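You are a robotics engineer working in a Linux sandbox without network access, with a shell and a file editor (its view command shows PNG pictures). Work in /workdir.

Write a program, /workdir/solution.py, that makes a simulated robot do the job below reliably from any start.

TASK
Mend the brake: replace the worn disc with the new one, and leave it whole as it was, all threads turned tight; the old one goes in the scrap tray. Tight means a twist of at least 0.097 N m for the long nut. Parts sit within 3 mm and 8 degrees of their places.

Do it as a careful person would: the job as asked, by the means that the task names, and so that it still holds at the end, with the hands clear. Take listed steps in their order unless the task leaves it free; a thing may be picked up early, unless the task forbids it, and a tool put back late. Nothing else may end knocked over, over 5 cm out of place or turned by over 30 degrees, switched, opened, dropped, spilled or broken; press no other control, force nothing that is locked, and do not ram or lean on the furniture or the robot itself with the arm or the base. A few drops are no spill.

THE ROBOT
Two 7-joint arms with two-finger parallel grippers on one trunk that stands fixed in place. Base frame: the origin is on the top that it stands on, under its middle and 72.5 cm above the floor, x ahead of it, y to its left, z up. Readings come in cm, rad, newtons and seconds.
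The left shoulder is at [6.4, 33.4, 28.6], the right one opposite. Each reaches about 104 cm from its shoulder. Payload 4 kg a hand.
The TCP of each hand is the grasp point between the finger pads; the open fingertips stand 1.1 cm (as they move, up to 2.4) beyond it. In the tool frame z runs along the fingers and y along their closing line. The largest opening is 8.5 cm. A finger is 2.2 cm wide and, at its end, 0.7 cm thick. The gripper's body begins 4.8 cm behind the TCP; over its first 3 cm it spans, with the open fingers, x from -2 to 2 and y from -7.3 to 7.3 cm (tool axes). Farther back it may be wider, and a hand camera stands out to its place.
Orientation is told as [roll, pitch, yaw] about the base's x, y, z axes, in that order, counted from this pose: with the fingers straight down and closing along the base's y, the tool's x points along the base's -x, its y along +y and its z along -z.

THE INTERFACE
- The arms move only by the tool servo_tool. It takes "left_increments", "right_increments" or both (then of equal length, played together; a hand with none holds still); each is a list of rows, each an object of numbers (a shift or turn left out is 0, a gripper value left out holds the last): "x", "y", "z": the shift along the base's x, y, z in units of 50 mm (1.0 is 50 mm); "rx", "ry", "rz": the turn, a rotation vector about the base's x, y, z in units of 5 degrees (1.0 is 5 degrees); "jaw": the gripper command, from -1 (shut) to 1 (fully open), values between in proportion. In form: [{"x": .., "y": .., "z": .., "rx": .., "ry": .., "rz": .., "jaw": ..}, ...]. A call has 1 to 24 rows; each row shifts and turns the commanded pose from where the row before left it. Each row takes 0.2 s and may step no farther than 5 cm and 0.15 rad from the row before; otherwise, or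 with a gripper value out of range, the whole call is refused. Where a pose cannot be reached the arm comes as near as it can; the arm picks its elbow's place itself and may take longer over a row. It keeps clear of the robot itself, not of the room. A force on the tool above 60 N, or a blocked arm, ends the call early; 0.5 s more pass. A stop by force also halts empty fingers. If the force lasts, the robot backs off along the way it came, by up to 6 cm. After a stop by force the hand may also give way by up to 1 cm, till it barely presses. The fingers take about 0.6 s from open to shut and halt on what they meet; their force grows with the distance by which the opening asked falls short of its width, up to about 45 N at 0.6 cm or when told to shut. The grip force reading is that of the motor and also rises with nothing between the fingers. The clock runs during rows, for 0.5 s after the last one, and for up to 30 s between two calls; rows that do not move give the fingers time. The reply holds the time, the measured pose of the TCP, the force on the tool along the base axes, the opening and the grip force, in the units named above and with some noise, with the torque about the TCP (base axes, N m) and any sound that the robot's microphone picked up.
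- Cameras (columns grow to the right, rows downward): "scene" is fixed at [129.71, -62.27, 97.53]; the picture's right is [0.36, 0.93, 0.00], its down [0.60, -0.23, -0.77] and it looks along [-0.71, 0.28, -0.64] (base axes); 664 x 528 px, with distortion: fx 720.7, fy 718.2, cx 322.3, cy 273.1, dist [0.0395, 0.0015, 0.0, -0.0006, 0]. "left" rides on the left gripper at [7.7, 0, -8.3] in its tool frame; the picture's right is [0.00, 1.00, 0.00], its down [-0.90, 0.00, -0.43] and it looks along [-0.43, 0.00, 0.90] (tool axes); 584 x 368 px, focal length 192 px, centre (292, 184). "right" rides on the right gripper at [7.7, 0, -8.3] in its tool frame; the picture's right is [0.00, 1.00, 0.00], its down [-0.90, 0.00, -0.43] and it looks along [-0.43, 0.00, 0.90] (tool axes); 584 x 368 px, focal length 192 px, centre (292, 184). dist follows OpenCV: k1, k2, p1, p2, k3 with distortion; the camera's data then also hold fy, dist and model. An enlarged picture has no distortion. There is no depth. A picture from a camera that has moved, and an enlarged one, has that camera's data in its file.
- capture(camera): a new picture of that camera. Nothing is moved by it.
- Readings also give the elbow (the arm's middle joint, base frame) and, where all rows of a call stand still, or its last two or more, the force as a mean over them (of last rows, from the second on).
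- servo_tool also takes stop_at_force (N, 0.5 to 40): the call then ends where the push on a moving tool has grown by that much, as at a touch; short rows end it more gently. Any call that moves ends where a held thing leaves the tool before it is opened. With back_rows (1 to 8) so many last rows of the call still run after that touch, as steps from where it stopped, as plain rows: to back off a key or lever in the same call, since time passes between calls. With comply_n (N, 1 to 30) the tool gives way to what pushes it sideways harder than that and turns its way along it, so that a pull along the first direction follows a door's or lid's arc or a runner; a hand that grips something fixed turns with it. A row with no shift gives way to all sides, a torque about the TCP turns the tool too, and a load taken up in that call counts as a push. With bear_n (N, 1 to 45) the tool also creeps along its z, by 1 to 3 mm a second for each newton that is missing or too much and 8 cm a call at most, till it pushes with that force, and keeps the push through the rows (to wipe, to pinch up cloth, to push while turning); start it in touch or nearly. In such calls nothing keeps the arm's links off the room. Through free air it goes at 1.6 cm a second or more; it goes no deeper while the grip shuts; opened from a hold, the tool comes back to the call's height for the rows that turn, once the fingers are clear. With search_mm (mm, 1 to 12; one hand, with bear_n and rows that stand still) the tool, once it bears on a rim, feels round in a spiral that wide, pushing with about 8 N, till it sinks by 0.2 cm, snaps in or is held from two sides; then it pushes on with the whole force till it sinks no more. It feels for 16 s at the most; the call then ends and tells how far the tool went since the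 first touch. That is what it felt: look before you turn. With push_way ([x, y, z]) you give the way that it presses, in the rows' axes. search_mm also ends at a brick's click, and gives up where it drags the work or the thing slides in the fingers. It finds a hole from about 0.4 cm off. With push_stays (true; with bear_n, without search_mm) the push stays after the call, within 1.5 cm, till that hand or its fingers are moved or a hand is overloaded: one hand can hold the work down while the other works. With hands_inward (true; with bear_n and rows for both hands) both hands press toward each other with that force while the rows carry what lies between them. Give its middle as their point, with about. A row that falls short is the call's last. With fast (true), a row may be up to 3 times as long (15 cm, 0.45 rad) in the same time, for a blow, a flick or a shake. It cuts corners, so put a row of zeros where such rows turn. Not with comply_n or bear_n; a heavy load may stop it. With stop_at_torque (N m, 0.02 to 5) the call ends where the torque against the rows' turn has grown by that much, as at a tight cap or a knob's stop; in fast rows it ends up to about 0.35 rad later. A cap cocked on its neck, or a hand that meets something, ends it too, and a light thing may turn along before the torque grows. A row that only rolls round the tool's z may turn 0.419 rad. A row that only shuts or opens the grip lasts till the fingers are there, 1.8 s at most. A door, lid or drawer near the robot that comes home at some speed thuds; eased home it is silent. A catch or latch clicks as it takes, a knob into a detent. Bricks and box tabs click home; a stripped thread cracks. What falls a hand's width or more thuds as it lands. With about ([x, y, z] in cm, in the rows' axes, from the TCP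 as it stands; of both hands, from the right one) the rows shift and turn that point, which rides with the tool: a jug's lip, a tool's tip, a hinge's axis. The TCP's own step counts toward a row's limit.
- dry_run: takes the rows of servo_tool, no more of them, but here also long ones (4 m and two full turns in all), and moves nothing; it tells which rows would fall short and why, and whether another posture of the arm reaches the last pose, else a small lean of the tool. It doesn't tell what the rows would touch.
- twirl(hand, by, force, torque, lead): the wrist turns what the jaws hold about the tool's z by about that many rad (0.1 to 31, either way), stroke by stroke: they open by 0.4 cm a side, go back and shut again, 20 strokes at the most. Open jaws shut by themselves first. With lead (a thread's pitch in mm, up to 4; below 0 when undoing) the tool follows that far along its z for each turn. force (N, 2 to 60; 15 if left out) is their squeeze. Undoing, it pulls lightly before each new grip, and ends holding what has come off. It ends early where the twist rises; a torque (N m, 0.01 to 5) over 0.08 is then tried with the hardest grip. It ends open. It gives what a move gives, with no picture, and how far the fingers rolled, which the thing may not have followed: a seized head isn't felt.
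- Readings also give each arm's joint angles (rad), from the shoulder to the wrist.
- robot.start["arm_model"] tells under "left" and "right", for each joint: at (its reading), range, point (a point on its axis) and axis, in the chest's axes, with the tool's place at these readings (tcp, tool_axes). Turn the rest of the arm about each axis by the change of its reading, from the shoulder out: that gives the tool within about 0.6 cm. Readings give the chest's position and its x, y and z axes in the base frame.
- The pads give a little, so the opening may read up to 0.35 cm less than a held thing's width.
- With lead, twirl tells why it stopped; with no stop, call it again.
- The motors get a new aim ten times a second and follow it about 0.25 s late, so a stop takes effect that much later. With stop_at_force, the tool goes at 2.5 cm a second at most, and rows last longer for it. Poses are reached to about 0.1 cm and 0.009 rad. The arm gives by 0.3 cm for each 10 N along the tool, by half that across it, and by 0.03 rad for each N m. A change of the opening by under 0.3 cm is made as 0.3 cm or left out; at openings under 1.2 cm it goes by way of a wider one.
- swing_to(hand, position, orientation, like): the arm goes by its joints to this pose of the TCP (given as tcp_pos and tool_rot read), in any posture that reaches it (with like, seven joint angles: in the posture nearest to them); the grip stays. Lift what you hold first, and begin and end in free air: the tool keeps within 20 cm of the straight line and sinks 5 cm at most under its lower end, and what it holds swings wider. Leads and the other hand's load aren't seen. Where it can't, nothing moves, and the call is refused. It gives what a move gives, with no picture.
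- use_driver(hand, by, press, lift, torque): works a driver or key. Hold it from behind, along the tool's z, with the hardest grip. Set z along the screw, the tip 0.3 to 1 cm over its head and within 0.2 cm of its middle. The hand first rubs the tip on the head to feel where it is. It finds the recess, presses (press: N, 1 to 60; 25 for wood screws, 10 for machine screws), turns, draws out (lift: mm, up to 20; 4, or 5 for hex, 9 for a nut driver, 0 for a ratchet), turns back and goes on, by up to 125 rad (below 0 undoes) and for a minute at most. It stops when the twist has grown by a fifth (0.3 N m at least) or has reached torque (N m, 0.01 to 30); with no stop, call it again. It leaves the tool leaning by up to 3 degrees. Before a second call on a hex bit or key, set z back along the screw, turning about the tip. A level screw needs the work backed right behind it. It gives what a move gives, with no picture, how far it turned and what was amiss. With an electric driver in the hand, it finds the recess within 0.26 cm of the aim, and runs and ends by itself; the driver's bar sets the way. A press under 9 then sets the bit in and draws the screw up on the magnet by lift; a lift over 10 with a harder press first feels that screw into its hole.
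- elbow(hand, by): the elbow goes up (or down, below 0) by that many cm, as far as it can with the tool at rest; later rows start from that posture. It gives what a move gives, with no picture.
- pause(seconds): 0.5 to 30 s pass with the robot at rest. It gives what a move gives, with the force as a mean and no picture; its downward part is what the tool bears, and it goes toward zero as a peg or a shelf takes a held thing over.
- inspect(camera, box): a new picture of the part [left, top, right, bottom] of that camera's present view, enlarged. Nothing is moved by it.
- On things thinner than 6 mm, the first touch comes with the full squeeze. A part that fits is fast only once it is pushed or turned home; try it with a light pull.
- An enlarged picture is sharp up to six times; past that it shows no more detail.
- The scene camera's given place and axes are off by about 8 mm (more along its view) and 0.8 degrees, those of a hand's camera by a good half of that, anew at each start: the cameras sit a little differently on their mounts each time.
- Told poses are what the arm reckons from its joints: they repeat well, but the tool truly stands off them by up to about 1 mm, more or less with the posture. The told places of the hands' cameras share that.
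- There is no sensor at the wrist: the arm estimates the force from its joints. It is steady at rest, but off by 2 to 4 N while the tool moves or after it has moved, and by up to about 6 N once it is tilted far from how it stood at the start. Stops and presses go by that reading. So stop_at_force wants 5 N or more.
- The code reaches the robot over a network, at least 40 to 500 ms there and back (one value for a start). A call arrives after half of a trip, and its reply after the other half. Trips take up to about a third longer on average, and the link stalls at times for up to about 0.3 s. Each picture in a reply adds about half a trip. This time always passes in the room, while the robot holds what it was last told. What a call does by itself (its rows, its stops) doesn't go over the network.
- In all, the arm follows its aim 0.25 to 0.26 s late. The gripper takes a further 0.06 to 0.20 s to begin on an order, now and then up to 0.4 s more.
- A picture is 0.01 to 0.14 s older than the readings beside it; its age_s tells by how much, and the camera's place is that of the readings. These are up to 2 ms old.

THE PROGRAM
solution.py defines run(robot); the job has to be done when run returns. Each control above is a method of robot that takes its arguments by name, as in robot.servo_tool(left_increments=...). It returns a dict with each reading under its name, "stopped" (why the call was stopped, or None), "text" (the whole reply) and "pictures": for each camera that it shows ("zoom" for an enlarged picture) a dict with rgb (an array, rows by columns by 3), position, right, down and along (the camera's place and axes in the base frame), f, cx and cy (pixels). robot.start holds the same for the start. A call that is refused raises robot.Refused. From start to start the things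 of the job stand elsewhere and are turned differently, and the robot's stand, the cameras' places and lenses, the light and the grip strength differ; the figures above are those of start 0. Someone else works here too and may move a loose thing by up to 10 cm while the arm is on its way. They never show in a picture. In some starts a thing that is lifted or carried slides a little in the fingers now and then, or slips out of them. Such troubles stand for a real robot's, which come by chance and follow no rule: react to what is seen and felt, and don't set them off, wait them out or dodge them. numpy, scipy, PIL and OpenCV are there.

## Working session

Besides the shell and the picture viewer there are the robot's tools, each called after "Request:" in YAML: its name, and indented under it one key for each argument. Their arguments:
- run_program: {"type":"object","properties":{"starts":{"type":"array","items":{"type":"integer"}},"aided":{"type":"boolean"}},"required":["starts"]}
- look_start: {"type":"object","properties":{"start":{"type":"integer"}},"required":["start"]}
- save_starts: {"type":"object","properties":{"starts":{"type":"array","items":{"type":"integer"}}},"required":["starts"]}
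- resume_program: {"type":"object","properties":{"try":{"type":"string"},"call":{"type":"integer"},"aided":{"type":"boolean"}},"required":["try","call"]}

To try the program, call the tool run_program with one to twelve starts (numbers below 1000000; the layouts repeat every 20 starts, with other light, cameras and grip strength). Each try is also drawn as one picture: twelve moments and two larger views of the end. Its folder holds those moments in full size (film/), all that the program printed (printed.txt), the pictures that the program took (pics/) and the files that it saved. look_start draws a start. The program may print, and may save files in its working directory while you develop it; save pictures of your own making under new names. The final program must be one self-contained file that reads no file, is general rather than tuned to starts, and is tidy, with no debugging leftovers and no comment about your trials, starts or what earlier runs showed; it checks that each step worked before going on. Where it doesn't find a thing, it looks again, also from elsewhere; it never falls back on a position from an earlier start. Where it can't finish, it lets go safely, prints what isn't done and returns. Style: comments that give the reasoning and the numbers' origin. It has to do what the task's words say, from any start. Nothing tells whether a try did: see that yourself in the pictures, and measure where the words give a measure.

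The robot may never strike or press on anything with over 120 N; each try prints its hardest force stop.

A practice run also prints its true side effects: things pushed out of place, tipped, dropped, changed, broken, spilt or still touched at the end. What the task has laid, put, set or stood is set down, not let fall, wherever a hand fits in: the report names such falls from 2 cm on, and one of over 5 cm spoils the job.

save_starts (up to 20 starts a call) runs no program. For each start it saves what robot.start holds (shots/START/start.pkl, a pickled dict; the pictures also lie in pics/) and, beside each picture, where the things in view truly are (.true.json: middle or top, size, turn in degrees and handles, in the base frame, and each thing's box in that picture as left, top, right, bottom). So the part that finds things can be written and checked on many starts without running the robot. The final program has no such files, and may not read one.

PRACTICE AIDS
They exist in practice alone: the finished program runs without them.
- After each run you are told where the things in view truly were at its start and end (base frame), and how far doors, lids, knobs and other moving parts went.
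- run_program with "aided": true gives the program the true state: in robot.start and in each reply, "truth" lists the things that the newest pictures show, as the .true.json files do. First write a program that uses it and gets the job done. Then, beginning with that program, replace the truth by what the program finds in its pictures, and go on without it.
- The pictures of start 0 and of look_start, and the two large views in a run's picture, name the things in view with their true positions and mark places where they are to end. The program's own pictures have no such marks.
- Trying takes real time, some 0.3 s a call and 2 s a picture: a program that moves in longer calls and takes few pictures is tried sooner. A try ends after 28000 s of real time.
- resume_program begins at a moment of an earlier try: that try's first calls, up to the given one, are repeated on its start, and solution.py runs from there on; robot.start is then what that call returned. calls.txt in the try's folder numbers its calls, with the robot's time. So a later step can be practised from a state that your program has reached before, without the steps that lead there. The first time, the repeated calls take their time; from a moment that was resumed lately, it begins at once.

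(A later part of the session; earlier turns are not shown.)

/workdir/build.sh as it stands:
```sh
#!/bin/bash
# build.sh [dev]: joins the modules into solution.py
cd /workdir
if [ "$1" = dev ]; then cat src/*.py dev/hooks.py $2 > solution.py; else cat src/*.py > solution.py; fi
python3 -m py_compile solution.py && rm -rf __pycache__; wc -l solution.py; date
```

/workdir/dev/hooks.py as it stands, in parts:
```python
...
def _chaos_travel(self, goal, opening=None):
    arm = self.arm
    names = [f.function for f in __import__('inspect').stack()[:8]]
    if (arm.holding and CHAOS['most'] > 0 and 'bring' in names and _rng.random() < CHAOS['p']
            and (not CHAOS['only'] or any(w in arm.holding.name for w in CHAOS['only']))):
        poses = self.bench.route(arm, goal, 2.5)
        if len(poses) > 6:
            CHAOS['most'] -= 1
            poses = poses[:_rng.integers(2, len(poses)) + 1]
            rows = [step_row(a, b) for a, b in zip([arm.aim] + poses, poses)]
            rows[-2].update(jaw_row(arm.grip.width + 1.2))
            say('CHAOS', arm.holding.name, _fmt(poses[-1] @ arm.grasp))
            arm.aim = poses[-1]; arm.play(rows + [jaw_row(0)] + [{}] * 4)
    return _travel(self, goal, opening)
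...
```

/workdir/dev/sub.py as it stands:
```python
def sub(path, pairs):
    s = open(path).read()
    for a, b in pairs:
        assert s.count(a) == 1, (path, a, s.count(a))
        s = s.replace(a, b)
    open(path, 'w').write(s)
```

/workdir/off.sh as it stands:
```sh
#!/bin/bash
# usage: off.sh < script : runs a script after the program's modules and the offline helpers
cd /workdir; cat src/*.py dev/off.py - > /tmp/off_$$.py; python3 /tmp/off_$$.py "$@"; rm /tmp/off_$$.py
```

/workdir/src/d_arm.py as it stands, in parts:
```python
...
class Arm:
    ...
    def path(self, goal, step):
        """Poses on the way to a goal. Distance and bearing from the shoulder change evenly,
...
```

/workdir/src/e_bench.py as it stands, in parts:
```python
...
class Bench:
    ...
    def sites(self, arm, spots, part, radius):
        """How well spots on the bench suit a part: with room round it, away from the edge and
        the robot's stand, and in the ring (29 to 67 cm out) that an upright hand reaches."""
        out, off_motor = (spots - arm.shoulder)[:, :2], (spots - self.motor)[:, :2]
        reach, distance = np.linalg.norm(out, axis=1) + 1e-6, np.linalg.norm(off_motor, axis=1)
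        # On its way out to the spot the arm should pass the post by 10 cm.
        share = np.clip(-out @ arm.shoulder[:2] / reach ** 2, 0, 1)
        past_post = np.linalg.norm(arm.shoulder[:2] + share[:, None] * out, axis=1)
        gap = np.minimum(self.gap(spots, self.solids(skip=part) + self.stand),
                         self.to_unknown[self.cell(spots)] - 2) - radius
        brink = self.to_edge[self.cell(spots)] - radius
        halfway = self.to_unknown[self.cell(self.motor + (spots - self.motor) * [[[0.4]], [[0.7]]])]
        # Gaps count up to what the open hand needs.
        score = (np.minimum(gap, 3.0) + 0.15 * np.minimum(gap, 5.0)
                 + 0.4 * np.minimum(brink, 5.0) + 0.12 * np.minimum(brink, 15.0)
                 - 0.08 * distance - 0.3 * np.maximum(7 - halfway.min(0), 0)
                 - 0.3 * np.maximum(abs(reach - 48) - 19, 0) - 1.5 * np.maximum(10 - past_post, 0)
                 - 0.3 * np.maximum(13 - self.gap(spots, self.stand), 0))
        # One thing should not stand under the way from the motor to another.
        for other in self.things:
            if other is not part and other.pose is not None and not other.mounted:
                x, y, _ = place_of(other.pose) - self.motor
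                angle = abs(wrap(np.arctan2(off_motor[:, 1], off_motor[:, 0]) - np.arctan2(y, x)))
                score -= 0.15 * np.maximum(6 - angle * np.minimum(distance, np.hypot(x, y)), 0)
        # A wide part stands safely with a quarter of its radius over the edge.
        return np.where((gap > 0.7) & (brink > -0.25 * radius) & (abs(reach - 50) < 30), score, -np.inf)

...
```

View /workdir/pics/a.png

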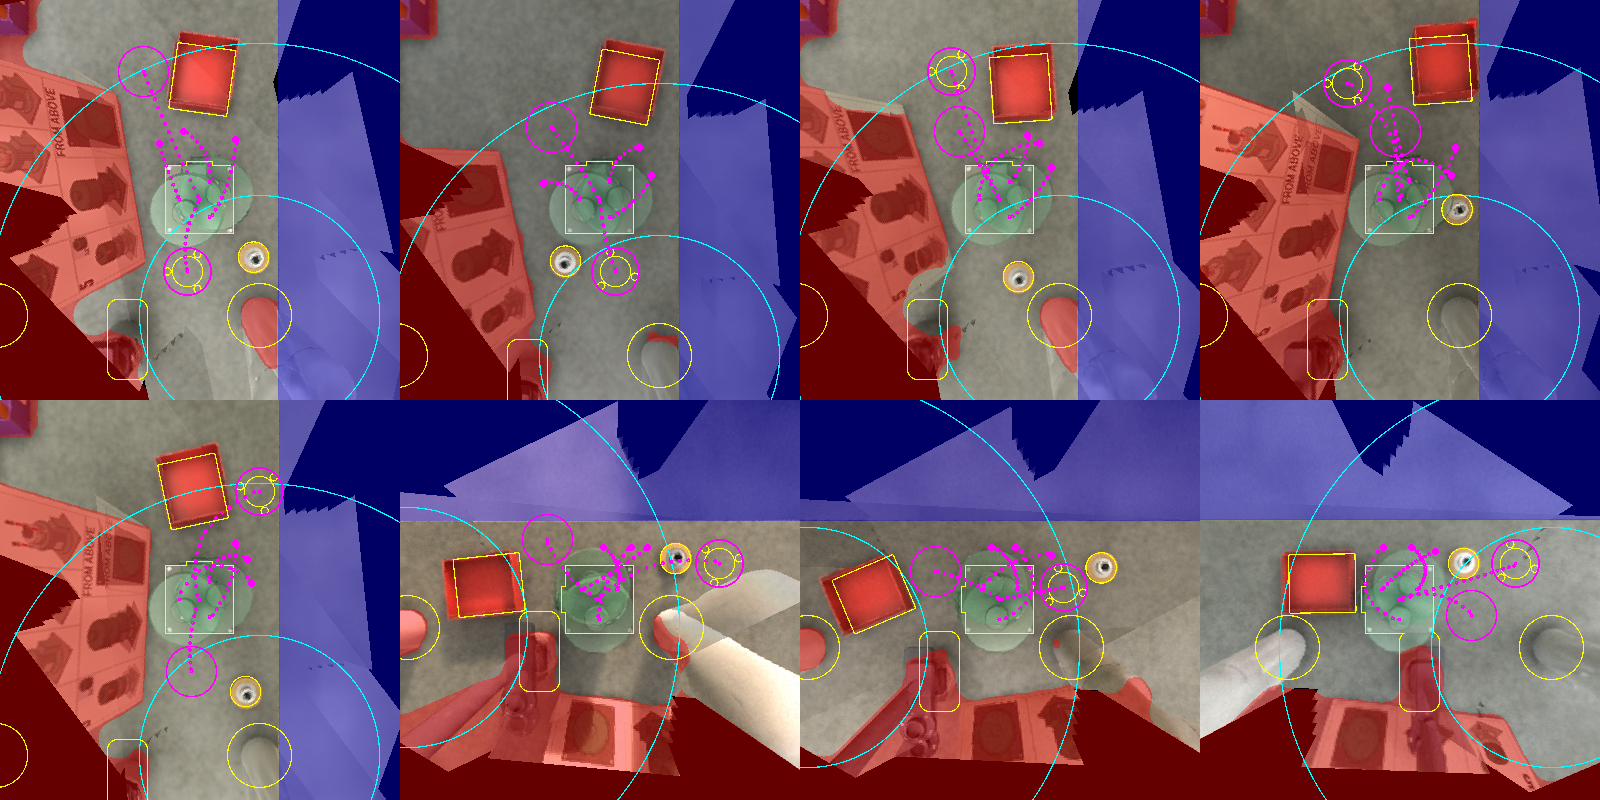

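```bash
cd /workdir && PYTHONDONTWRITEBYTECODE=1 python3 - <<'E'
import sys; sys.path.insert(0,'dev')
from sub import sub
sub('src/e_bench.py',[('0.12 * np.minimum(brink, 15.0)','0.2 * np.minimum(brink, 14.0)'),('score -= 0.15 * np.maximum(6 - angle','score -= 0.1 * np.maximum(6 - angle')])
sub('dev/hooks.py',[("if len(poses) > 6:","if len(poses) > 3:")])
E
./off.sh < dev/plan20.py | cut -c1-150; echo 'CHAOS.update(p=0.5, most=3, only=["nut"])' > dev/chaos_nut.py; ./build.sh dev dev/chaos_nut.py
```

```text
0 [ 35. -18.] z19 [67, -4] p0 z17 [49, -8] p0 z17 [50, -23] p0 z17 [52, -13] p0 z18 [50, -32] p0 | scrap 0 30 0 0 0 0 0 2.9s
1 [ 55. -18.] z19 [38, -7] p0 z17 [70, -13] p0 z17 [70, -22] p0 z17 [72, -18] p0 z18 [23, -4] p0 | scrap 20 0 0 0 0 0 0 3.0s
2 [ 45. -18.] z19 [63, -6] p0 z17 [49, -4] p0 z17 [60, -20] p0 z17 [58, -29] p0 z18 [27, -22] p10 | scrap 0 0 10 0 0 0 0 2.8s
3 [ 45. -18.] z19 [61, 3] p0 z17 [33, -5] p0 z17 [31, -12] p0 z17 [60, -28] p0 z18 [22, -9] p0 | scrap 0 20 0 0 0 0 0 2.8s
4 [ 45. -18.] z19 [62, -5] p0 z17 [60, -23] p0 z17 [49, -4] p0 z17 [64, -20] p0 z18 [28, -14] p0 | scrap 5 25 0 0 0 0 0 2.7s
5 [ 55. -18.] z19 [37, -15] p0 z17 [55, -4] p0 z17 [61, -5] p0 z17 [70, -23] p0 z18 [30, -1] p0 | scrap 25 15 0 0 0 0 0 2.8s
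6 [ 35. -18.] z19 [52, -8] p0 z17 [49, -27] p0 z17 [43, -31] p0 z17 [64, -10] p0 z18 [65, -1] p0 | scrap 0 30 0 0 0 0 0 2.7s
7 [ 35. -18.] z19 [52, -17] p0 z17 [45, -30] p0 z17 [40, -30] p0 z17 [64, -14] p0 z18 [64, -4] p0 | scrap 0 10 0 0 0 0 0 2.8s
8 [ 45. -18.] z19 [27, -16] p0 z17 [59, -27] p0 z17 [51, -31] p0 z17 [56, -30] p0 z18 [72, -33] p0 | scrap 0 25 0 0 0 0 0 2.5s
9 [ 55. -18.] z19 [37, -10] p0 z17 [55, -4] p0 z17 [47, -2] p0 z17 [68, -8] p0 z18 [63, 0] p0 | scrap 15 10 0 0 0 0 0 2.5s
10 [ 55. -18.] z19 [37, -25] p0 z17 [63, -5] p0 z18 [68, -10] p0 z17 [72, -24] p0 z18 [70, 2] p5 | scrap 15 0 5 0 0 0 0 2.5s
11 [ 13. -15.] z19 [28, -2] p0 z18 [26, -23] p0 z17 [26, -16] p0 z17 [25, -27] p0 z18 [22, -45] p20 | scrap 10 0 20 0 0 0 0 2.3s
12 [ 45. -18.] z19 [63, -27] p0 z17 [59, -9] p0 z17 [32, -6] p0 z17 [58, -4] p0 z18 [27, -14] p0 | scrap 5 20 0 0 0 0 0 2.5s
13 [ 55. -18.] z19 [37, -16] p0 z17 [47, -4] p0 z17 [41, -5] p0 z17 [68, -8] p0 z18 [31, -2] p0 | scrap 5 10 0 0 0 0 0 2.6s
14 [ 45. -18.] z19 [64, -6] p0 z17 [49, -31] p0 z17 [38, -32] p0 z17 [69, -15] p0 z18 [29, -15] p0 | scrap 0 25 0 0 0 0 0 2.5s
15 [ 18. -15.] z19 [25, 1] p0 z18 [29, -28] p0 z17 [31, -21] p0 z17 [31, -13] p0 z18 [21, -31] p5 | scrap 15 10 5 0 0 0 0 2.4s
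16 [ 55. -18.] z19 [30, -14] p0 z17 [68, -10] p0 z18 [66, -5] p0 z17 [61, -31] p0 z18 [19, -3] p0 | scrap 5 0 0 0 0 0 0 2.5s
17 [18.  5.] z19 [14, -13] p10 z17 [31, 9] p0 z17 [31, 2] p0 z17 [30, -4] p0 z18 [29, -24] p10 | scrap 0 5 10 0 0 0 10 2.5s
18 [ 55. -18.] z19 [72, -27] p0 z17 [69, -11] p0 z17 [41, -27] p0 z18 [37, -12] p0 z18 [23, -15] p10 | scrap 15 0 10 0 0 0 0 2.4s
19 [ 45. -18.] z19 [63, -26] p0 z17 [61, -2] p0 z17 [47, -31] p0 z17 [53, -5] p0 z18 [61, -11] p0 | scrap 10 15 0 0 0 0 0 2.3s
2099 solution.py
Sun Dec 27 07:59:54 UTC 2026
```

Request:
run_program:
  starts: [80,81,82,83,85,87,89,91,92,94,95,97]
  aided: true

```text
start 80: the program ran to its end; ended at 3700 s after 715 calls; force stops 0; side effects: bk nut1 on the floor; pressed on the robot itself with the arm or base; picture: runs/024_start80/film.png
truly, at the start (base frame, cm): new disc middle [20.6, -31.5, 1.1], turned -94.0 degrees; brake hood middle [35.0, -18.0, 14.0], turned 0.0 degrees; scrap tray top [65.0, -18.7, 0.4], turned -8.0 degrees; leaflet middle [38.6, 8.5, 13.3], turned 10.0 degrees; scrap tray middle [65.0, -18.7, 1.8], turned -8.0 degrees
truly, at the end (base frame, cm): new disc middle [35.0, -18.0, 11.6], turned -117.0 degrees; brake magnet middle [35.0, -16.9, 13.3], turned 0.0 degrees; long nut middle [35.0, -13.0, 14.3], turned 89.0 degrees; long nut middle [-22.8, -104.6, -71.8], turned -81.0 degrees; long nut middle [49.8, -23.2, 1.0], turned -179.0 degrees; brake hood middle [70.8, -3.1, 4.3], turned 0.0 degrees; worn disc middle [65.1, -18.7, 1.5], turned -23.0 degrees; scrap tray top [65.0, -18.7, 0.4], turned -8.0 degrees; leaflet middle [38.6, 8.5, 13.3], turned 10.0 degrees
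Trying again: the long nut 1 slipped out of the fingers.
Trying again: the long nut 2 slipped out of the fingers.
Trying again: the long nut 2 is not where it was.
Trying again: the long nut 2 is not where it was.
Trying again: the long nut 2 is not where it was.
Trying again: the long nut 2 is not where it was.
Trying again: the long nut 1 slipped out of the fingers.
Trying again: the long nut 2 is not where it was.
Trying again: the hand can't get there: None.
Trying again: the long nut 2 is not where it was.
Trying again: the long nut 2 slipped out of the fingers.
Trying again: the long nut 2 is not where it was.
Trying again: the hand can't get there: out of reach.
Trying again: the hand can't get there: out of reach.
Trying again: the hand can't get there: stopped in row 3 (right hand): the arm was blocked (hand on the other arm); the commanded pose is now the measured one.
Trying again: the hand can't get there: out of reach.
Trying again: the hand can't get there: out of reach.
Trying again: the hand can't get there: out of reach.
Stopped: the hand can't get there: out of reach. Not done: fit the long nut 2; fit the long nut 3; fit the hood

start 81: the program ran to its end; ended at 1719 s after 387 calls; force stops 0; side effects: none; picture: runs/024_start81/film.png
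truly, at the start (base frame, cm): new disc middle [31.2, -17.4, 1.1], turned 9.0 degrees; brake hood middle [55.0, -18.0, 14.0], turned 0.0 degrees; scrap tray top [85.7, -13.1, 0.4], turned -14.0 degrees; leaflet middle [48.1, 11.7, 13.3], turned -14.0 degrees
truly, at the end (base frame, cm): new disc middle [55.0, -18.0, 11.6], turned 5.0 degrees; brake hood middle [55.0, -18.0, 14.0], turned 1.0 degrees; worn disc middle [83.5, -12.5, 1.5], turned -31.0 degrees; scrap tray top [85.7, -13.1, 0.4], turned -14.0 degrees; leaflet middle [48.1, 11.7, 13.3], turned -14.0 degrees
Trying again: the long nut 1 slipped out of the fingers.
Trying again: the long nut 1 lies where the hand can't take it.
Trying again: the long nut 1 lies where the hand can't take it.
Trying again: the long nut 1 lies where the hand can't take it.
Trying again: the long nut 1 lies where the hand can't take it.
Trying again: the long nut 1 lies where the hand can't take it.
Trying again: the long nut 1 slipped out of the fingers.
Trying again: the long nut 1 slipped out of the fingers.

start 82: the program ran to its end; ended at 1860 s after 378 calls; force stops 0; side effects: none; picture: runs/024_start82/film.png
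truly, at the start (base frame, cm): new disc middle [29.6, -9.5, 1.1], turned 143.0 degrees; brake hood middle [45.0, -18.0, 14.0], turned 0.0 degrees; scrap tray top [73.1, -24.3, 0.4], turned -11.0 degrees; leaflet middle [34.3, 11.9, 13.3], turned 12.0 degrees
truly, at the end (base frame, cm): new disc middle [45.0, -18.0, 11.6], turned 120.0 degrees; brake hood middle [45.0, -18.0, 14.0], turned 15.0 degrees; worn disc middle [74.2, -23.8, 1.5], turned -26.0 degrees; scrap tray top [74.2, -23.9, 0.4], turned -13.0 degrees; leaflet middle [34.3, 11.9, 13.3], turned 12.0 degrees
Trying again: the long nut 1 slipped out of the fingers.
Trying again: the long nut 3 slipped out of the fingers.
Trying again: the long nut 3 slipped out of the fingers.
Trying again: the right hand is held up.
Trying again: the long nut 3 is not where it was.
Trying again: the long nut 3 has slid too far in the fingers.

start 83: the program ran to its end; ended at 1843 s after 379 calls; force stops 0; side effects: none; picture: runs/024_start83/film.png
truly, at the start (base frame, cm): new disc middle [25.8, -24.3, 1.1], turned -57.0 degrees; brake hood middle [45.0, -18.0, 14.0], turned 0.0 degrees; scrap tray top [63.5, -13.6, 0.4], turned 4.0 degrees; leaflet middle [27.9, 12.9, 13.3], turned 0.0 degrees; scrap tray middle [63.5, -13.6, 1.8], turned 4.0 degrees
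truly, at the end (base frame, cm): new disc middle [45.0, -18.0, 11.6], turned -62.0 degrees; brake hood middle [45.0, -18.0, 14.0], turned 1.0 degrees; worn disc middle [63.4, -13.6, 1.5], turned 4.0 degrees; scrap tray top [63.5, -13.6, 0.4], turned 4.0 degrees; scrap tray middle [63.5, -13.6, 1.8], turned 4.0 degrees; leaflet middle [27.9, 12.9, 13.3], turned 0.0 degrees
Trying again: the long nut 2 slipped out of the fingers.
Trying again: the long nut 3 slipped out of the fingers.
Trying again: the long nut 2 slipped out of the fingers.
Trying again: the long nut 2 slipped out of the fingers.
Trying again: the hand can't get there: out of reach.

start 85: the program ran to its end; ended at 1622 s after 308 calls; force stops 0; side effects: none; picture: runs/024_start85/film.png
truly, at the start (base frame, cm): new disc middle [34.4, -28.5, 1.1], turned 52.0 degrees; brake hood middle [55.0, -18.0, 14.0], turned 0.0 degrees; scrap tray top [88.9, -16.1, 0.4], turned 7.0 degrees; leaflet middle [60.1, 17.5, 13.3], turned 12.0 degrees
truly, at the end (base frame, cm): new disc middle [55.0, -18.0, 11.6], turned 63.0 degrees; brake hood middle [55.0, -18.0, 14.0], turned 18.0 degrees; worn disc middle [86.7, -16.2, 1.5], turned -25.0 degrees; scrap tray top [88.9, -16.0, 0.4], turned 7.0 degrees; leaflet middle [60.1, 17.5, 13.3], turned 12.0 degrees
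Trying again: the long nut 1 slipped out of the fingers.
Trying again: the long nut 1 slipped out of the fingers.
Trying again: the long nut 2 slipped out of the fingers.
Trying again: the hood slipped out of the fingers.

start 87: the program ran to its end; ended at 1077 s after 183 calls; force stops 0; side effects: none; picture: runs/024_start87/film.png
truly, at the start (base frame, cm): new disc middle [32.5, -32.4, 1.1], turned -42.0 degrees; brake hood middle [35.0, -18.0, 14.0], turned 0.0 degrees; scrap tray top [67.4, -28.3, 0.4], turned 4.0 degrees; leaflet middle [30.7, 5.5, 13.3], turned -11.0 degrees
truly, at the end (base frame, cm): new disc middle [32.5, -32.4, 1.1], turned -42.0 degrees; brake magnet middle [35.0, -17.0, 13.3], turned 0.0 degrees; long nut middle [41.1, -31.3, 1.0], turned -150.0 degrees; long nut middle [46.1, -31.2, 1.0], turned -180.0 degrees; long nut middle [55.3, -19.5, 7.8], turned -75.0 degrees; brake hood middle [52.1, -17.2, 4.3], turned 0.0 degrees; worn disc middle [35.0, -18.0, 11.6], turned 0.0 degrees; scrap tray top [67.4, -28.3, 0.4], turned 4.0 degrees; leaflet middle [30.7, 5.5, 13.3], turned -11.0 degrees
Trying again: the long nut 3 slipped out of the fingers.
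Trying again: the hand can't get there: out of reach.
Trying again: the hand can't get there: out of reach.
Trying again: the hand can't get there: out of reach.
Trying again: the hand can't get there: out of reach.
Trying again: the hand can't get there: out of reach.
Trying again: the hand can't get there: out of reach.
Trying again: the hand can't get there: out of reach.
Trying again: the hand can't get there: out of reach.
Trying again: the hand can't get there: out of reach.
Trying again: the hand can't get there: out of reach.
Stopped: the hand can't get there: out of reach. Not done: take off the long nut 3; take off the magnet; put the worn disc in the scrap tray; fit the new disc; fit the magnet; fit the long nut 1; fit the long nut 2; fit the long nut 3; fit the hood

start 89: the program ran to its end; ended at 1768 s after 358 calls; force stops 0; side effects: none; picture: runs/024_start89/film.png
truly, at the start (base frame, cm): new disc middle [24.0, -14.0, 1.1], turned -177.0 degrees; brake hood middle [55.0, -18.0, 14.0], turned 0.0 degrees; scrap tray top [83.0, -20.4, 0.4], turned 38.0 degrees; leaflet middle [38.8, 16.0, 13.3], turned 11.0 degrees
truly, at the end (base frame, cm): new disc middle [55.0, -18.0, 11.6], turned 123.0 degrees; brake hood middle [55.0, -18.0, 14.0], turned 15.0 degrees; worn disc middle [83.0, -20.4, 1.5], turned -24.0 degrees; scrap tray top [83.0, -20.4, 0.4], turned 38.0 degrees; leaflet middle [38.8, 16.0, 13.3], turned 11.0 degrees
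Trying again: the long nut 1 slipped out of the fingers.
Trying again: the long nut 3 slipped out of the fingers.
Trying again: the long nut 1 slipped out of the fingers.
Trying again: the long nut 1 slipped out of the fingers.
Trying again: the right hand stopped 0.3 cm short: out of reach.
Trying again: the long nut 3 is not where it was.

start 91: the program ran to its end; ended at 1383 s after 245 calls; force stops 0; side effects: none; picture: runs/024_start91/film.png
truly, at the start (base frame, cm): new disc middle [23.2, -34.0, 1.1], turned -131.0 degrees; brake hood middle [13.0, -15.0, 14.0], turned 90.0 degrees; scrap tray top [16.6, 12.6, 0.4], turned 96.0 degrees
truly, at the end (base frame, cm): new disc middle [13.0, -15.0, 11.6], turned -150.0 degrees; brake magnet middle [12.0, -14.9, 13.3], turned 90.0 degrees; long nut middle [13.0, -32.2, 0.7], turned 56.0 degrees; long nut middle [25.0, -26.0, 1.0], turned 0.0 degrees; long nut middle [15.5, -10.7, 14.3], turned -109.0 degrees; brake hood middle [27.1, -2.0, 4.3], turned 89.0 degrees; worn disc middle [16.7, 10.4, 1.5], turned 66.0 degrees; scrap tray top [16.6, 12.6, 0.4], turned 96.0 degrees
Trying again: the long nut 2 slipped out of the fingers.
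Trying again: the long nut 2 lies where the hand can't take it.
Trying again: the long nut 2 lies where the hand can't take it.
Trying again: the long nut 2 slipped out of the fingers.
Trying again: the long nut 2 lies where the hand can't take it.
Trying again: the long nut 2 lies where the hand can't take it.
Trying again: the long nut 2 lies where the hand can't take it.
Trying again: the long nut 2 lies where the hand can't take it.
Trying again: the long nut 2 lies where the hand can't take it.
Trying again: the long nut 2 lies where the hand can't take it.
Trying again: the long nut 2 lies where the hand can't take it.
Trying again: the long nut 2 lies where the hand can't take it.
Stopped: the long nut 2 lies where the hand can't take it. Not done: fit the long nut 2; fit the long nut 3; fit the hood

start 92: the program ran to its end; ended at 1825 s after 443 calls; force stops 0; side effects: none; picture: runs/024_start92/film.png
truly, at the start (base frame, cm): new disc middle [24.1, -27.1, 1.1], turned -45.0 degrees; brake hood middle [45.0, -18.0, 14.0], turned 0.0 degrees; scrap tray top [74.5, -12.0, 0.4], turned -7.0 degrees; leaflet middle [33.7, 13.0, 13.3], turned -16.0 degrees
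truly, at the end (base frame, cm): new disc middle [45.0, -18.0, 11.6], turned -59.0 degrees; brake magnet middle [45.0, -17.0, 13.3], turned 1.0 degrees; long nut middle [45.0, -13.0, 14.3], turned 158.0 degrees; long nut middle [40.7, -20.5, 14.3], turned 154.0 degrees; long nut middle [58.6, -21.6, 0.7], turned 166.0 degrees; brake hood middle [63.1, -27.5, 4.3], turned -14.0 degrees; worn disc middle [74.5, -12.1, 1.5], turned -5.0 degrees; scrap tray top [74.5, -12.0, 0.4], turned -7.0 degrees; leaflet middle [33.7, 13.0, 13.3], turned -16.0 degrees
Trying again: the long nut 1 slipped out of the fingers.
Trying again: the long nut 3 slipped out of the fingers.
Trying again: the long nut 1 slipped out of the fingers.
Trying again: the long nut 2 has slid too far in the fingers.
Trying again: the long nut 3 is not where it was.
Trying again: the long nut 3 lies where the hand can't take it.
Trying again: the long nut 3 lies where the hand can't take it.
Trying again: the long nut 3 lies where the hand can't take it.
Trying again: the long nut 3 lies where the hand can't take it.
Trying again: the long nut 3 lies where the hand can't take it.
Trying again: the long nut 3 lies where the hand can't take it.
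Trying again: the long nut 3 lies where the hand can't take it.
Trying again: the long nut 3 lies where the hand can't take it.
Trying again: the long nut 3 lies where the hand can't take it.
Trying again: the long nut 3 lies where the hand can't take it.
Stopped: the long nut 3 lies where the hand can't take it. Not done: fit the long nut 3; fit the hood

start 94: the program ran to its end; ended at 2923 s after 486 calls; force stops 0; side effects: bk nut2 on the floor; picture: runs/024_start94/film.png
truly, at the start (base frame, cm): new disc middle [20.1, -22.3, 1.1], turned 164.0 degrees; brake hood middle [45.0, -18.0, 14.0], turned 0.0 degrees; scrap tray top [65.4, -25.7, 0.4], turned -18.0 degrees; leaflet middle [29.7, 4.6, 13.3], turned -4.0 degrees; scrap tray middle [65.4, -25.7, 1.8], turned -18.0 degrees
truly, at the end (base frame, cm): new disc middle [45.0, -18.0, 11.6], turned 117.0 degrees; brake magnet middle [45.0, -16.9, 13.3], turned 0.0 degrees; long nut middle [45.0, -13.0, 14.3], turned 36.0 degrees; long nut middle [40.7, -20.5, 14.3], turned -25.0 degrees; brake hood middle [63.8, -6.6, 4.3], turned 16.0 degrees; worn disc middle [65.4, -25.7, 1.5], turned -18.0 degrees; scrap tray top [65.4, -25.7, 0.4], turned -18.0 degrees; leaflet middle [29.7, 4.6, 13.3], turned -4.0 degrees; scrap tray middle [65.4, -25.7, 1.8], turned -18.0 degrees
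Trying again: the hood slipped out of the fingers.
Trying again: the long nut 1 slipped out of the fingers.
Trying again: the long nut 2 slipped out of the fingers.
Trying again: the long nut 3 slipped out of the fingers.
Trying again: the long nut 3 is not where it was.
Trying again: the long nut 3 lies where the hand can't take it.
Trying again: the long nut 3 lies where the hand can't take it.
Trying again: the long nut 3 is not where it was.
Trying again: the long nut 3 is not where it was.
Trying again: the long nut 3 lies where the hand can't take it.
Trying again: the long nut 3 is not where it was.
Trying again: the long nut 3 lies where the hand can't take it.
Trying again: the long nut 3 lies where the hand can't take it.
Trying again: the right hand is held up.
Trying again: the right hand is held up.
Stopped: the long nut 3 is not where it was. Not done: fit the long nut 3; fit the hood

start 95: the program ran to its end; ended at 1379 s after 272 calls; force stops 0; side effects: none; picture: runs/024_start95/film.png
truly, at the start (base frame, cm): new disc middle [25.9, -40.4, 1.1], turned -98.0 degrees; brake hood middle [18.0, -15.0, 14.0], turned 90.0 degrees; scrap tray top [19.3, 16.4, 0.4], turned 113.0 degrees
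truly, at the end (base frame, cm): new disc middle [18.0, -15.0, 11.6], turned -151.0 degrees; brake magnet middle [17.0, -15.0, 13.3], turned 91.0 degrees; long nut middle [9.7, -27.5, 0.7], turned 175.0 degrees; long nut middle [31.1, -11.8, 1.0], turned -29.0 degrees; long nut middle [20.5, -10.7, 14.3], turned -107.0 degrees; brake hood middle [25.3, 1.2, 4.3], turned 106.0 degrees; worn disc middle [19.4, 16.4, 1.5], turned 128.0 degrees; scrap tray top [19.3, 16.4, 0.4], turned 113.0 degrees
Trying again: the long nut 1 slipped out of the fingers.
Trying again: the long nut 2 slipped out of the fingers.
Trying again: the long nut 1 slipped out of the fingers.
Trying again: the long nut 2 lies where the hand can't take it.
Trying again: the long nut 2 lies where the hand can't take it.
Trying again: the long nut 2 lies where the hand can't take it.
Trying again: the long nut 2 lies where the hand can't take it.
Trying again: the long nut 2 lies where the hand can't take it.
Trying again: the long nut 2 lies where the hand can't take it.
Trying again: the long nut 2 lies where the hand can't take it.
Trying again: the long nut 2 lies where the hand can't take it.
Trying again: the long nut 2 lies where the hand can't take it.
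Trying again: the long nut 2 lies where the hand can't take it.
Trying again: the long nut 2 lies where the hand can't take it.
Stopped: the long nut 2 lies where the hand can't take it. Not done: fit the long nut 2; fit the long nut 3; fit the hood

start 97: the program ran to its end; ended at 1773 s after 356 calls; force stops 0; side effects: none; picture: runs/024_start97/film.png
truly, at the start (base frame, cm): new disc middle [27.0, -11.0, 1.1], turned 166.0 degrees; brake hood middle [18.0, 5.0, 14.0], turned 90.0 degrees; scrap tray top [22.0, 24.3, 0.4], turned 91.0 degrees
truly, at the end (base frame, cm): new disc middle [18.0, 5.0, 11.6], turned -148.0 degrees; brake hood middle [18.0, 5.0, 14.0], turned 72.0 degrees; worn disc middle [21.9, 24.5, 1.5], turned 104.0 degrees; scrap tray top [22.0, 24.5, 0.4], turned 91.0 degrees; scrap tray middle [22.0, 24.5, 1.8], turned 91.0 degrees
Trying again: the long nut 1 slipped out of the fingers.
Trying again: the long nut 3 slipped out of the fingers.
Trying again: the long nut 1 slipped out of the fingers.
Trying again: the long nut 1 slipped out of the fingers.
Trying again: the long nut 3 does not turn tight.
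```

```bash
cd /workdir && ls && wc -l src/*.py && cat build.sh off.sh && cat src/a_head.py src/b_parts.py
```

```text
build.sh
dev
lastrun.sh
off.sh
old
pics
runs
sheet.py
shots
solution.py
src
start0
summ.py
  101 src/a_head.py
  234 src/b_parts.py
  359 src/c_vision.py
  220 src/d_arm.py
  375 src/e_bench.py
  628 src/f_job.py
 1917 total
#!/bin/bash
# build.sh [dev]: joins the modules into solution.py
cd /workdir
if [ "$1" = dev ]; then cat src/*.py dev/hooks.py $2 > solution.py; else cat src/*.py > solution.py; fi
python3 -m py_compile solution.py && rm -rf __pycache__; wc -l solution.py; date
#!/bin/bash
# usage: off.sh < script : runs a script after the program's modules and the offline helpers
cd /workdir; cat src/*.py dev/off.py - > /tmp/off_$$.py; python3 /tmp/off_$$.py "$@"; rm /tmp/off_$$.py
"""Mend the motor brake: swap the worn disc for the new one and close the brake again.

The order follows the leaflet, first backwards and then forwards: hood, three long nuts,
magnet, disc. One arm does the work. Its hand camera is calibrated on the hood, and every
part is then found by fitting its known edges to enlarged pictures: before it is taken, in
the fingers, and once more after it is put in place.

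Units are cm, rad, N and N m. A part's frame has its origin in the middle of its underside.
"""
import re
from contextlib import suppress
from functools import partial
from itertools import islice

import cv2
import numpy as np
from scipy import ndimage
from scipy.spatial.transform import Rotation

UP = np.array([0.0, 0.0, 1.0])
SIXTH = np.pi / 3


class Trouble(Exception):
    """A step could not be done; the text says why."""


class Impasse(Trouble):
    """Trouble that another attempt won't cure."""


# ---------------------------------------------------------------- poses

def wrap(angle, period=2 * np.pi):
    return (angle + period / 2) % period - period / 2


def flat(vector):
    """Length of a vector's level part."""
    return float(np.hypot(vector[0], vector[1]))


def heading(angle):
    return np.array([np.cos(angle), np.sin(angle), 0.0])


def pose(position, yaw=0.0, pitch=0.0, roll=0.0):
    """A 4 x 4 pose. For a hand, the angles count from 'fingers down', as its readings do:
    the camera then lies toward -x of this frame, and the fingers close along its y."""
    matrix = np.eye(4)
    matrix[:3, :3] = Rotation.from_euler("xyz", [roll, pitch, yaw]).as_matrix()
    matrix[:3, 3] = position
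    return matrix


def nudge(six):
    """The pose of a small shift and rotation vector."""
    matrix = np.eye(4)
    matrix[:3, :3] = Rotation.from_rotvec(six[3:]).as_matrix()
    matrix[:3, 3] = six[:3]
    return matrix


def shifted(matrix, by):
    return pose(by) @ matrix


def at_height(matrix, z):
    return shifted(matrix, UP * (z - matrix[2, 3]))


def carried(matrix, points):
    """Points of a frame, seen from outside it. A stack of poses gives a stack of results."""
    moved = np.asarray(points, float) @ np.swapaxes(matrix[..., :3, :3], -1, -2)
    return moved + (matrix[..., None, :3, 3] if matrix.ndim > 2 else matrix[:3, 3])


def turned(matrix, angle):
    """A pose turned about its own z."""
    return matrix @ pose((0, 0, 0), angle)


def place_of(matrix):
    return matrix[..., :3, 3].copy()


def yaw_of(matrix):
    """Read from the y axis, which stays level when a hand pitches."""
    return float(np.arctan2(-matrix[0, 1], matrix[1, 1]))


def apart(first, second):
    """The distance and the angle between two poses."""
    rest = np.linalg.inv(first) @ second
    return np.linalg.norm(rest[:3, 3]), Rotation.from_matrix(rest[:3, :3]).magnitude()


def lean_of(matrix):
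    return np.arccos(np.clip(matrix[..., 2, 2], -1, 1))


# ---------------------------------------------------------------- the parts
# Sizes were measured by fitting circles to calibrated pictures, to about 0.03 cm.

def circle(radius, z, count, x=0.0, y=0.0):
    """Edge points as rows of (place, tangent)."""
    turn = (np.arange(count) + 0.5) * 2 * np.pi / count
    cos, sin, zero = np.cos(turn), np.sin(turn), np.zeros(count)
    return np.c_[x + radius * cos, y + radius * sin, z + zero, -sin, cos, zero]


def polygon(corners, z, per_side):
    """Edge points on the sides of a level polygon, keeping off its corners."""
    corners = np.asarray(corners, float)
    rows = []
    for start, end in zip(corners, np.roll(corners, -1, axis=0)):
        way = (end - start) / np.linalg.norm(end - start)
        rows += [[*(start + share * (end - start)), z, *way, 0.0]
                 for share in np.linspace(0.14, 0.86, per_side)]
    return np.array(rows)


def hexagon(across_flats, z, per_side):
    """With a corner on x and flats facing y, as the fingers hold it at the same yaw."""
    return polygon([heading(k * SIXTH)[:2] * across_flats / 3 ** 0.5 for k in range(6)],
                   z, per_side)


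def rectangle(half_x, half_y, z, per_side):
    return polygon([(half_x, half_y), (-half_x, half_y), (-half_x, -half_y), (half_x, -half_y)],
                   z, per_side)


def ridges(across_flats, length, count):
    """Edge points along the six ridges of a hexagonal bar."""
    return np.array([[*heading(k * SIXTH)[:2] * across_flats / 3 ** 0.5, z, *UP]
                     for k in range(6) for z in np.linspace(0.1, 0.9, count) * length])


class Shape:
    """Edges to look for, the turn after which they repeat (0 if the shape is round), and
    the cylinders that the shape is made of: body as (radius, bottom, top) on its axis, and
    lugs as (radius, bottom, top, x, y) beside it."""

    def __init__(self, edges, period=0.0, body=(), lugs=()):
        edges = np.vstack(edges)
        self.points, self.tangents = edges[:, :3], edges[:, 3:]
        self.period, self.body, self.lugs = period, body, lugs
        self.radius = max([np.hypot(*self.points[:, :2].T).max()]
                          + [radius + np.hypot(x, y) for radius, _, _, x, y in lugs])
        self.height = body[-1][2] if body else float(self.points[:, 2].max())

    def middle(self, where):
        return carried(where, UP * self.height / 2)

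    def resting(self, lean):
        """The pose in which it leans by so much, its y side uppermost, and just touches the
        bench with its middle over the origin."""
        lowest = min(z * np.cos(lean) - radius * np.sin(lean)
                     for radius, *ends in self.body for z in ends)
        return pose((0, self.height / 2 * np.sin(lean), -lowest), roll=lean)


STUDS = [heading(np.pi / 2 + k * 2 * SIXTH) * 5.0 for k in range(3)]


def lug_holes(radius, z):
    return [circle(radius, z, 16, *stud[:2]) for stud in STUDS]


HOOD_BODY = [(6.25, 0, 6.25), (5.75, 6.25, 6.8), (1.85, 6.8, 8.55)]
HOOD_TOP = [circle(1.7, 8.6, 24), circle(1.9, 8.4, 24), circle(5.75, 6.8, 56), circle(6.25, 6.25, 56)]
HOOD_FOOT = [circle(6.25, 0, 56), circle(6.0, 0, 56)]
MAGNET_BODY = [(3.8, 0, 2.45), (2.0, 2.45, 3.9)]
MAGNET_TOP = [circle(2.0, 3.9, 32), circle(0.85, 3.9, 20), circle(3.8, 2.45, 48)]
MAGNET_FOOT = [circle(3.79, 0, 48), circle(1.85, 0, 32)]
MAGNET_LUGS = [(0.9, 1.2, 2.0, *stud[:2]) for stud in STUDS]
DISC_BODY = [(3.8, 0, 0.78), (1.68, 0.78, 2.1)]
DISC_TOP = [circle(3.8, 0.78, 40), circle(2.6, 0.78, 36), circle(1.68, 2.1, 24), hexagon(2.06, 2.1, 8)]
DISC_FOOT = [circle(3.8, 0, 40), circle(2.6, 0, 36), hexagon(2.06, 0, 8)]
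NUT_BODY = [(0.63, 0, 2.0)]
NUT_TOP = [circle(0.43, 2.0, 30), hexagon(1.24, 1.98, 7), hexagon(1.27, 0.02, 7)]

HOOD = Shape(HOOD_TOP, 0.0, HOOD_BODY)
MAGNET = Shape(MAGNET_TOP + lug_holes(0.47, 2.0), 2 * SIXTH, MAGNET_BODY, MAGNET_LUGS)
# With the nuts on, their bores show where the holes in the lugs are.
CLAMPED_MAGNET = Shape(MAGNET_TOP + lug_holes(0.43, 4.0), 2 * SIXTH, MAGNET_BODY)
DISC = Shape(DISC_TOP, SIXTH, DISC_BODY)
NUT = Shape(NUT_TOP, SIXTH, NUT_BODY)
TRAY_HALVES = (8.0, 7.0)
TRAY = Shape([rectangle(*TRAY_HALVES, 3.5, 14), rectangle(7.73, 6.73, 3.5, 14)], np.pi)
PLATE = Shape([rectangle(8.5, 8.5, 0.6, 16)], np.pi / 2, [(6.4, 0.6, 10.5)])

# Heights over the bench, which is the base frame's z = 0: the parts' undersides on the motor.
HOOD_SEAT, DISC_SEAT, MAGNET_SEAT, NUT_SEAT = 9.7, 10.5, 11.35, 13.35
STUD_TOP, BOX_TOP, TRAY_FLOOR = 14.8, 8.3, 0.4


# ---------------------------------------------------------------- holding them

MAX_OPENING = 8.5
HALF_FINGER = 1.1
QUARTER = np.pi / 2
ALL_ROUND = np.arange(24) * SIXTH / 4


def finger_reach(opening):
    """How far the fingertips stand beyond the TCP: 1.1 cm when open, 2.4 cm when shut."""
    return float(np.interp(opening, [0, 2, 3.8, 5.7, 8.5], [2.4, 2.4, 2.3, 2.0, 1.1]))


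def over_face(z, aside=0.0):
    """Fingertips that end at height z, just over the face that a boss stands on. A pitched
    hand grips nearer to its tips' lower corner, and that corner stays at this height."""
    return lambda pitch: (aside or -0.5 * np.clip(pitch / 0.3, -1, 1), 0,
                          z + HALF_FINGER * abs(np.sin(pitch)))


def past_edge(y, z):
    """Fingertips that reach 0.7 cm beyond a point on a rim."""
    return lambda pitch: (-0.7 * np.sin(pitch), y, z - 0.7 * np.cos(pitch))


def by_nuts_end(start):
    """Fingertips on a lying nut, from some way along it: one corner clears the bench now, and
    the other once the nut stands."""
    return lambda pitch: (np.sign(pitch) * (HALF_FINGER * abs(np.cos(pitch)) - 0.55), 0,
                          start + HALF_FINGER * abs(np.sin(pitch)))


class Grip:
    """One way to hold a part. The fingers close on width, with their tips' middle at
    tips(pitch), from any of the yaws and pitches (degrees, to either side). These count in
    the part's frame, or in another one that is given within it."""

    def __init__(self, width, tips, yaws, pitches, frame=np.eye(4)):
        self.width = width
        # The opening on the way in and out. Beside a nut on the motor there is little room.
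        self.wide = min(width + (1.1 if width < 2.5 else 1.6), MAX_OPENING)
        pitches = np.radians(sorted({side * pitch for pitch in pitches for side in (1, -1)}))
        self.holds = np.array([frame @ pose((0, 0, 0), yaw) @ pose(tips(pitch), 0, pitch)
                               @ pose(UP * finger_reach(width))
                               for pitch in pitches for yaw in yaws])


class Lie:
    """One way in which a part can rest: it leans by lean and shows the edges of shape. The
    first of its grips is the proper one; the others serve to get it out of a corner. It may be
    set down at the leans in aims: onward, which is a step nearer to upright, or else as it was."""

    def __init__(self, lean, shape, grips, onward=0.0):
        self.lean, self.shape, self.grips, self.aims = lean, shape, grips, sorted({onward, lean})


def round_lies(shape, top, foot, boss, face, rim, onward):
    """The lies of a part with a boss (its width) on a face (its height). Upright or on its
    side it is held by the boss; upside down by its rim: (width, tips, yaws)."""
    both, under = (Shape(edges, shape.period, shape.body, shape.lugs) for edges in (top + foot[:1], foot))
    return [Lie(0.0, shape, [Grip(boss, over_face(face + 0.25), ALL_ROUND, range(0, 46, 5))]),
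            Lie(QUARTER, both, [Grip(boss, over_face(face + 0.25), ALL_ROUND, range(30, 91, 10))]),
            Lie(np.pi, under, [Grip(*rim, range(120, 181, 15))], onward)]


# A hand near the bench can pitch by 35 degrees to the camera's side and 60 to the other, so a
# hold turns a part by little more than a quarter turn. Hood and magnet rest on their side in
# between. The disc can't, but it tips upright by itself from under 80 degrees.
HOOD_LIES = round_lies(HOOD, HOOD_TOP, HOOD_FOOT, 3.8, 6.85,
                       (0.25, past_edge(6.12, 0.9), ALL_ROUND), QUARTER)
MAGNET_LIES = round_lies(MAGNET, MAGNET_TOP, MAGNET_FOOT + lug_holes(0.55, 1.2), 4.0, 2.45,
                         (7.6, past_edge(0, 0.6), QUARTER + ALL_ROUND[::4]), QUARTER)
DISC_LIES = round_lies(DISC, DISC_TOP, DISC_FOOT, 3.4, 0.72,
                       (7.6, past_edge(0, 0.4), ALL_ROUND), np.radians(73))
# A lying nut turns two ridges to the fingers, or its ends. In a corner, the pads' edges will do.
ENDWISE = pose(UP * 1.0, roll=-QUARTER)
NUT_LIES = [Lie(0.0, NUT, [Grip(1.3, over_face(0.85), ALL_ROUND[::4], range(0, 21, 5)),
                           Grip(1.3, over_face(0.4, aside=0.7), ALL_ROUND[::4], range(0, 41, 10))]),
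            Lie(QUARTER, Shape(NUT_TOP + [circle(0.43, 0, 30), ridges(1.27, 2.0, 14)], SIXTH, NUT_BODY),
                [Grip(1.45, by_nuts_end(0.22), (QUARTER, -QUARTER), range(30, 91, 5)),
                 Grip(1.45, by_nuts_end(0.9), (QUARTER, -QUARTER), range(40, 91, 10)),
                 Grip(2.0, over_face(-0.5), (0, np.pi), range(0, 51, 10), ENDWISE)])]


class Thing:
    """A loose thing; pose is where it was last seen or put, None if that isn't known."""

    def __init__(self, name, shape, colour=None):
        self.name, self.shape, self.colour = name, shape, colour
        self.pose = None
        self.mounted = False            # whether it is in its place on the motor
        self.lost_at = None             # where it was last known to be, while it is missing

    @property
    def outline(self):
        """The edges that it shows as it lies."""
        return self.shape

    def lose(self):
        self.lost_at, self.pose, self.mounted = self.shape.middle(self.pose), None, False


class Part(Thing):
    """A part of the brake; seat is its pose on the motor."""

    def __init__(self, name, lies, colour=None):
        super().__init__(name, lies[0].shape, colour)
        self.lies, self.seat, self.handled = lies, None, False
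        # How far the hand may lean at the seat (rad). A nut is turned about the hand's axis.
        self.seat_lean = 0.06 if self.shape is NUT else 0.6

    def mount(self, where):
        self.pose, self.seat, self.mounted = where, where, True

    def lie_at(self, lean):
        return min(self.lies, key=lambda lie: abs(lie.lean - lean))

    @property
    def lie(self):
        return self.lie_at(lean_of(self.pose))

    @property
    def outline(self):
        return self.lie.shape

    @property
    def like_poses(self):
        """The poses that describe how it rests: a lying nut is the same from both ends."""
        lying_nut = self.shape is NUT and self.lie.lean
        return [self.pose] + [self.pose @ pose(UP * NUT.height, pitch=np.pi)] * bool(lying_nut)

    @property
    def on_bench(self):
        """Whether it rests on the bare bench, rather than on or against something else."""
        rest = self.shape.resting(self.lie.lean)
        return abs(lean_of(self.pose) - self.lie.lean) < 0.05 and self.pose[2, 3] - rest[2, 3] < 0.25
```

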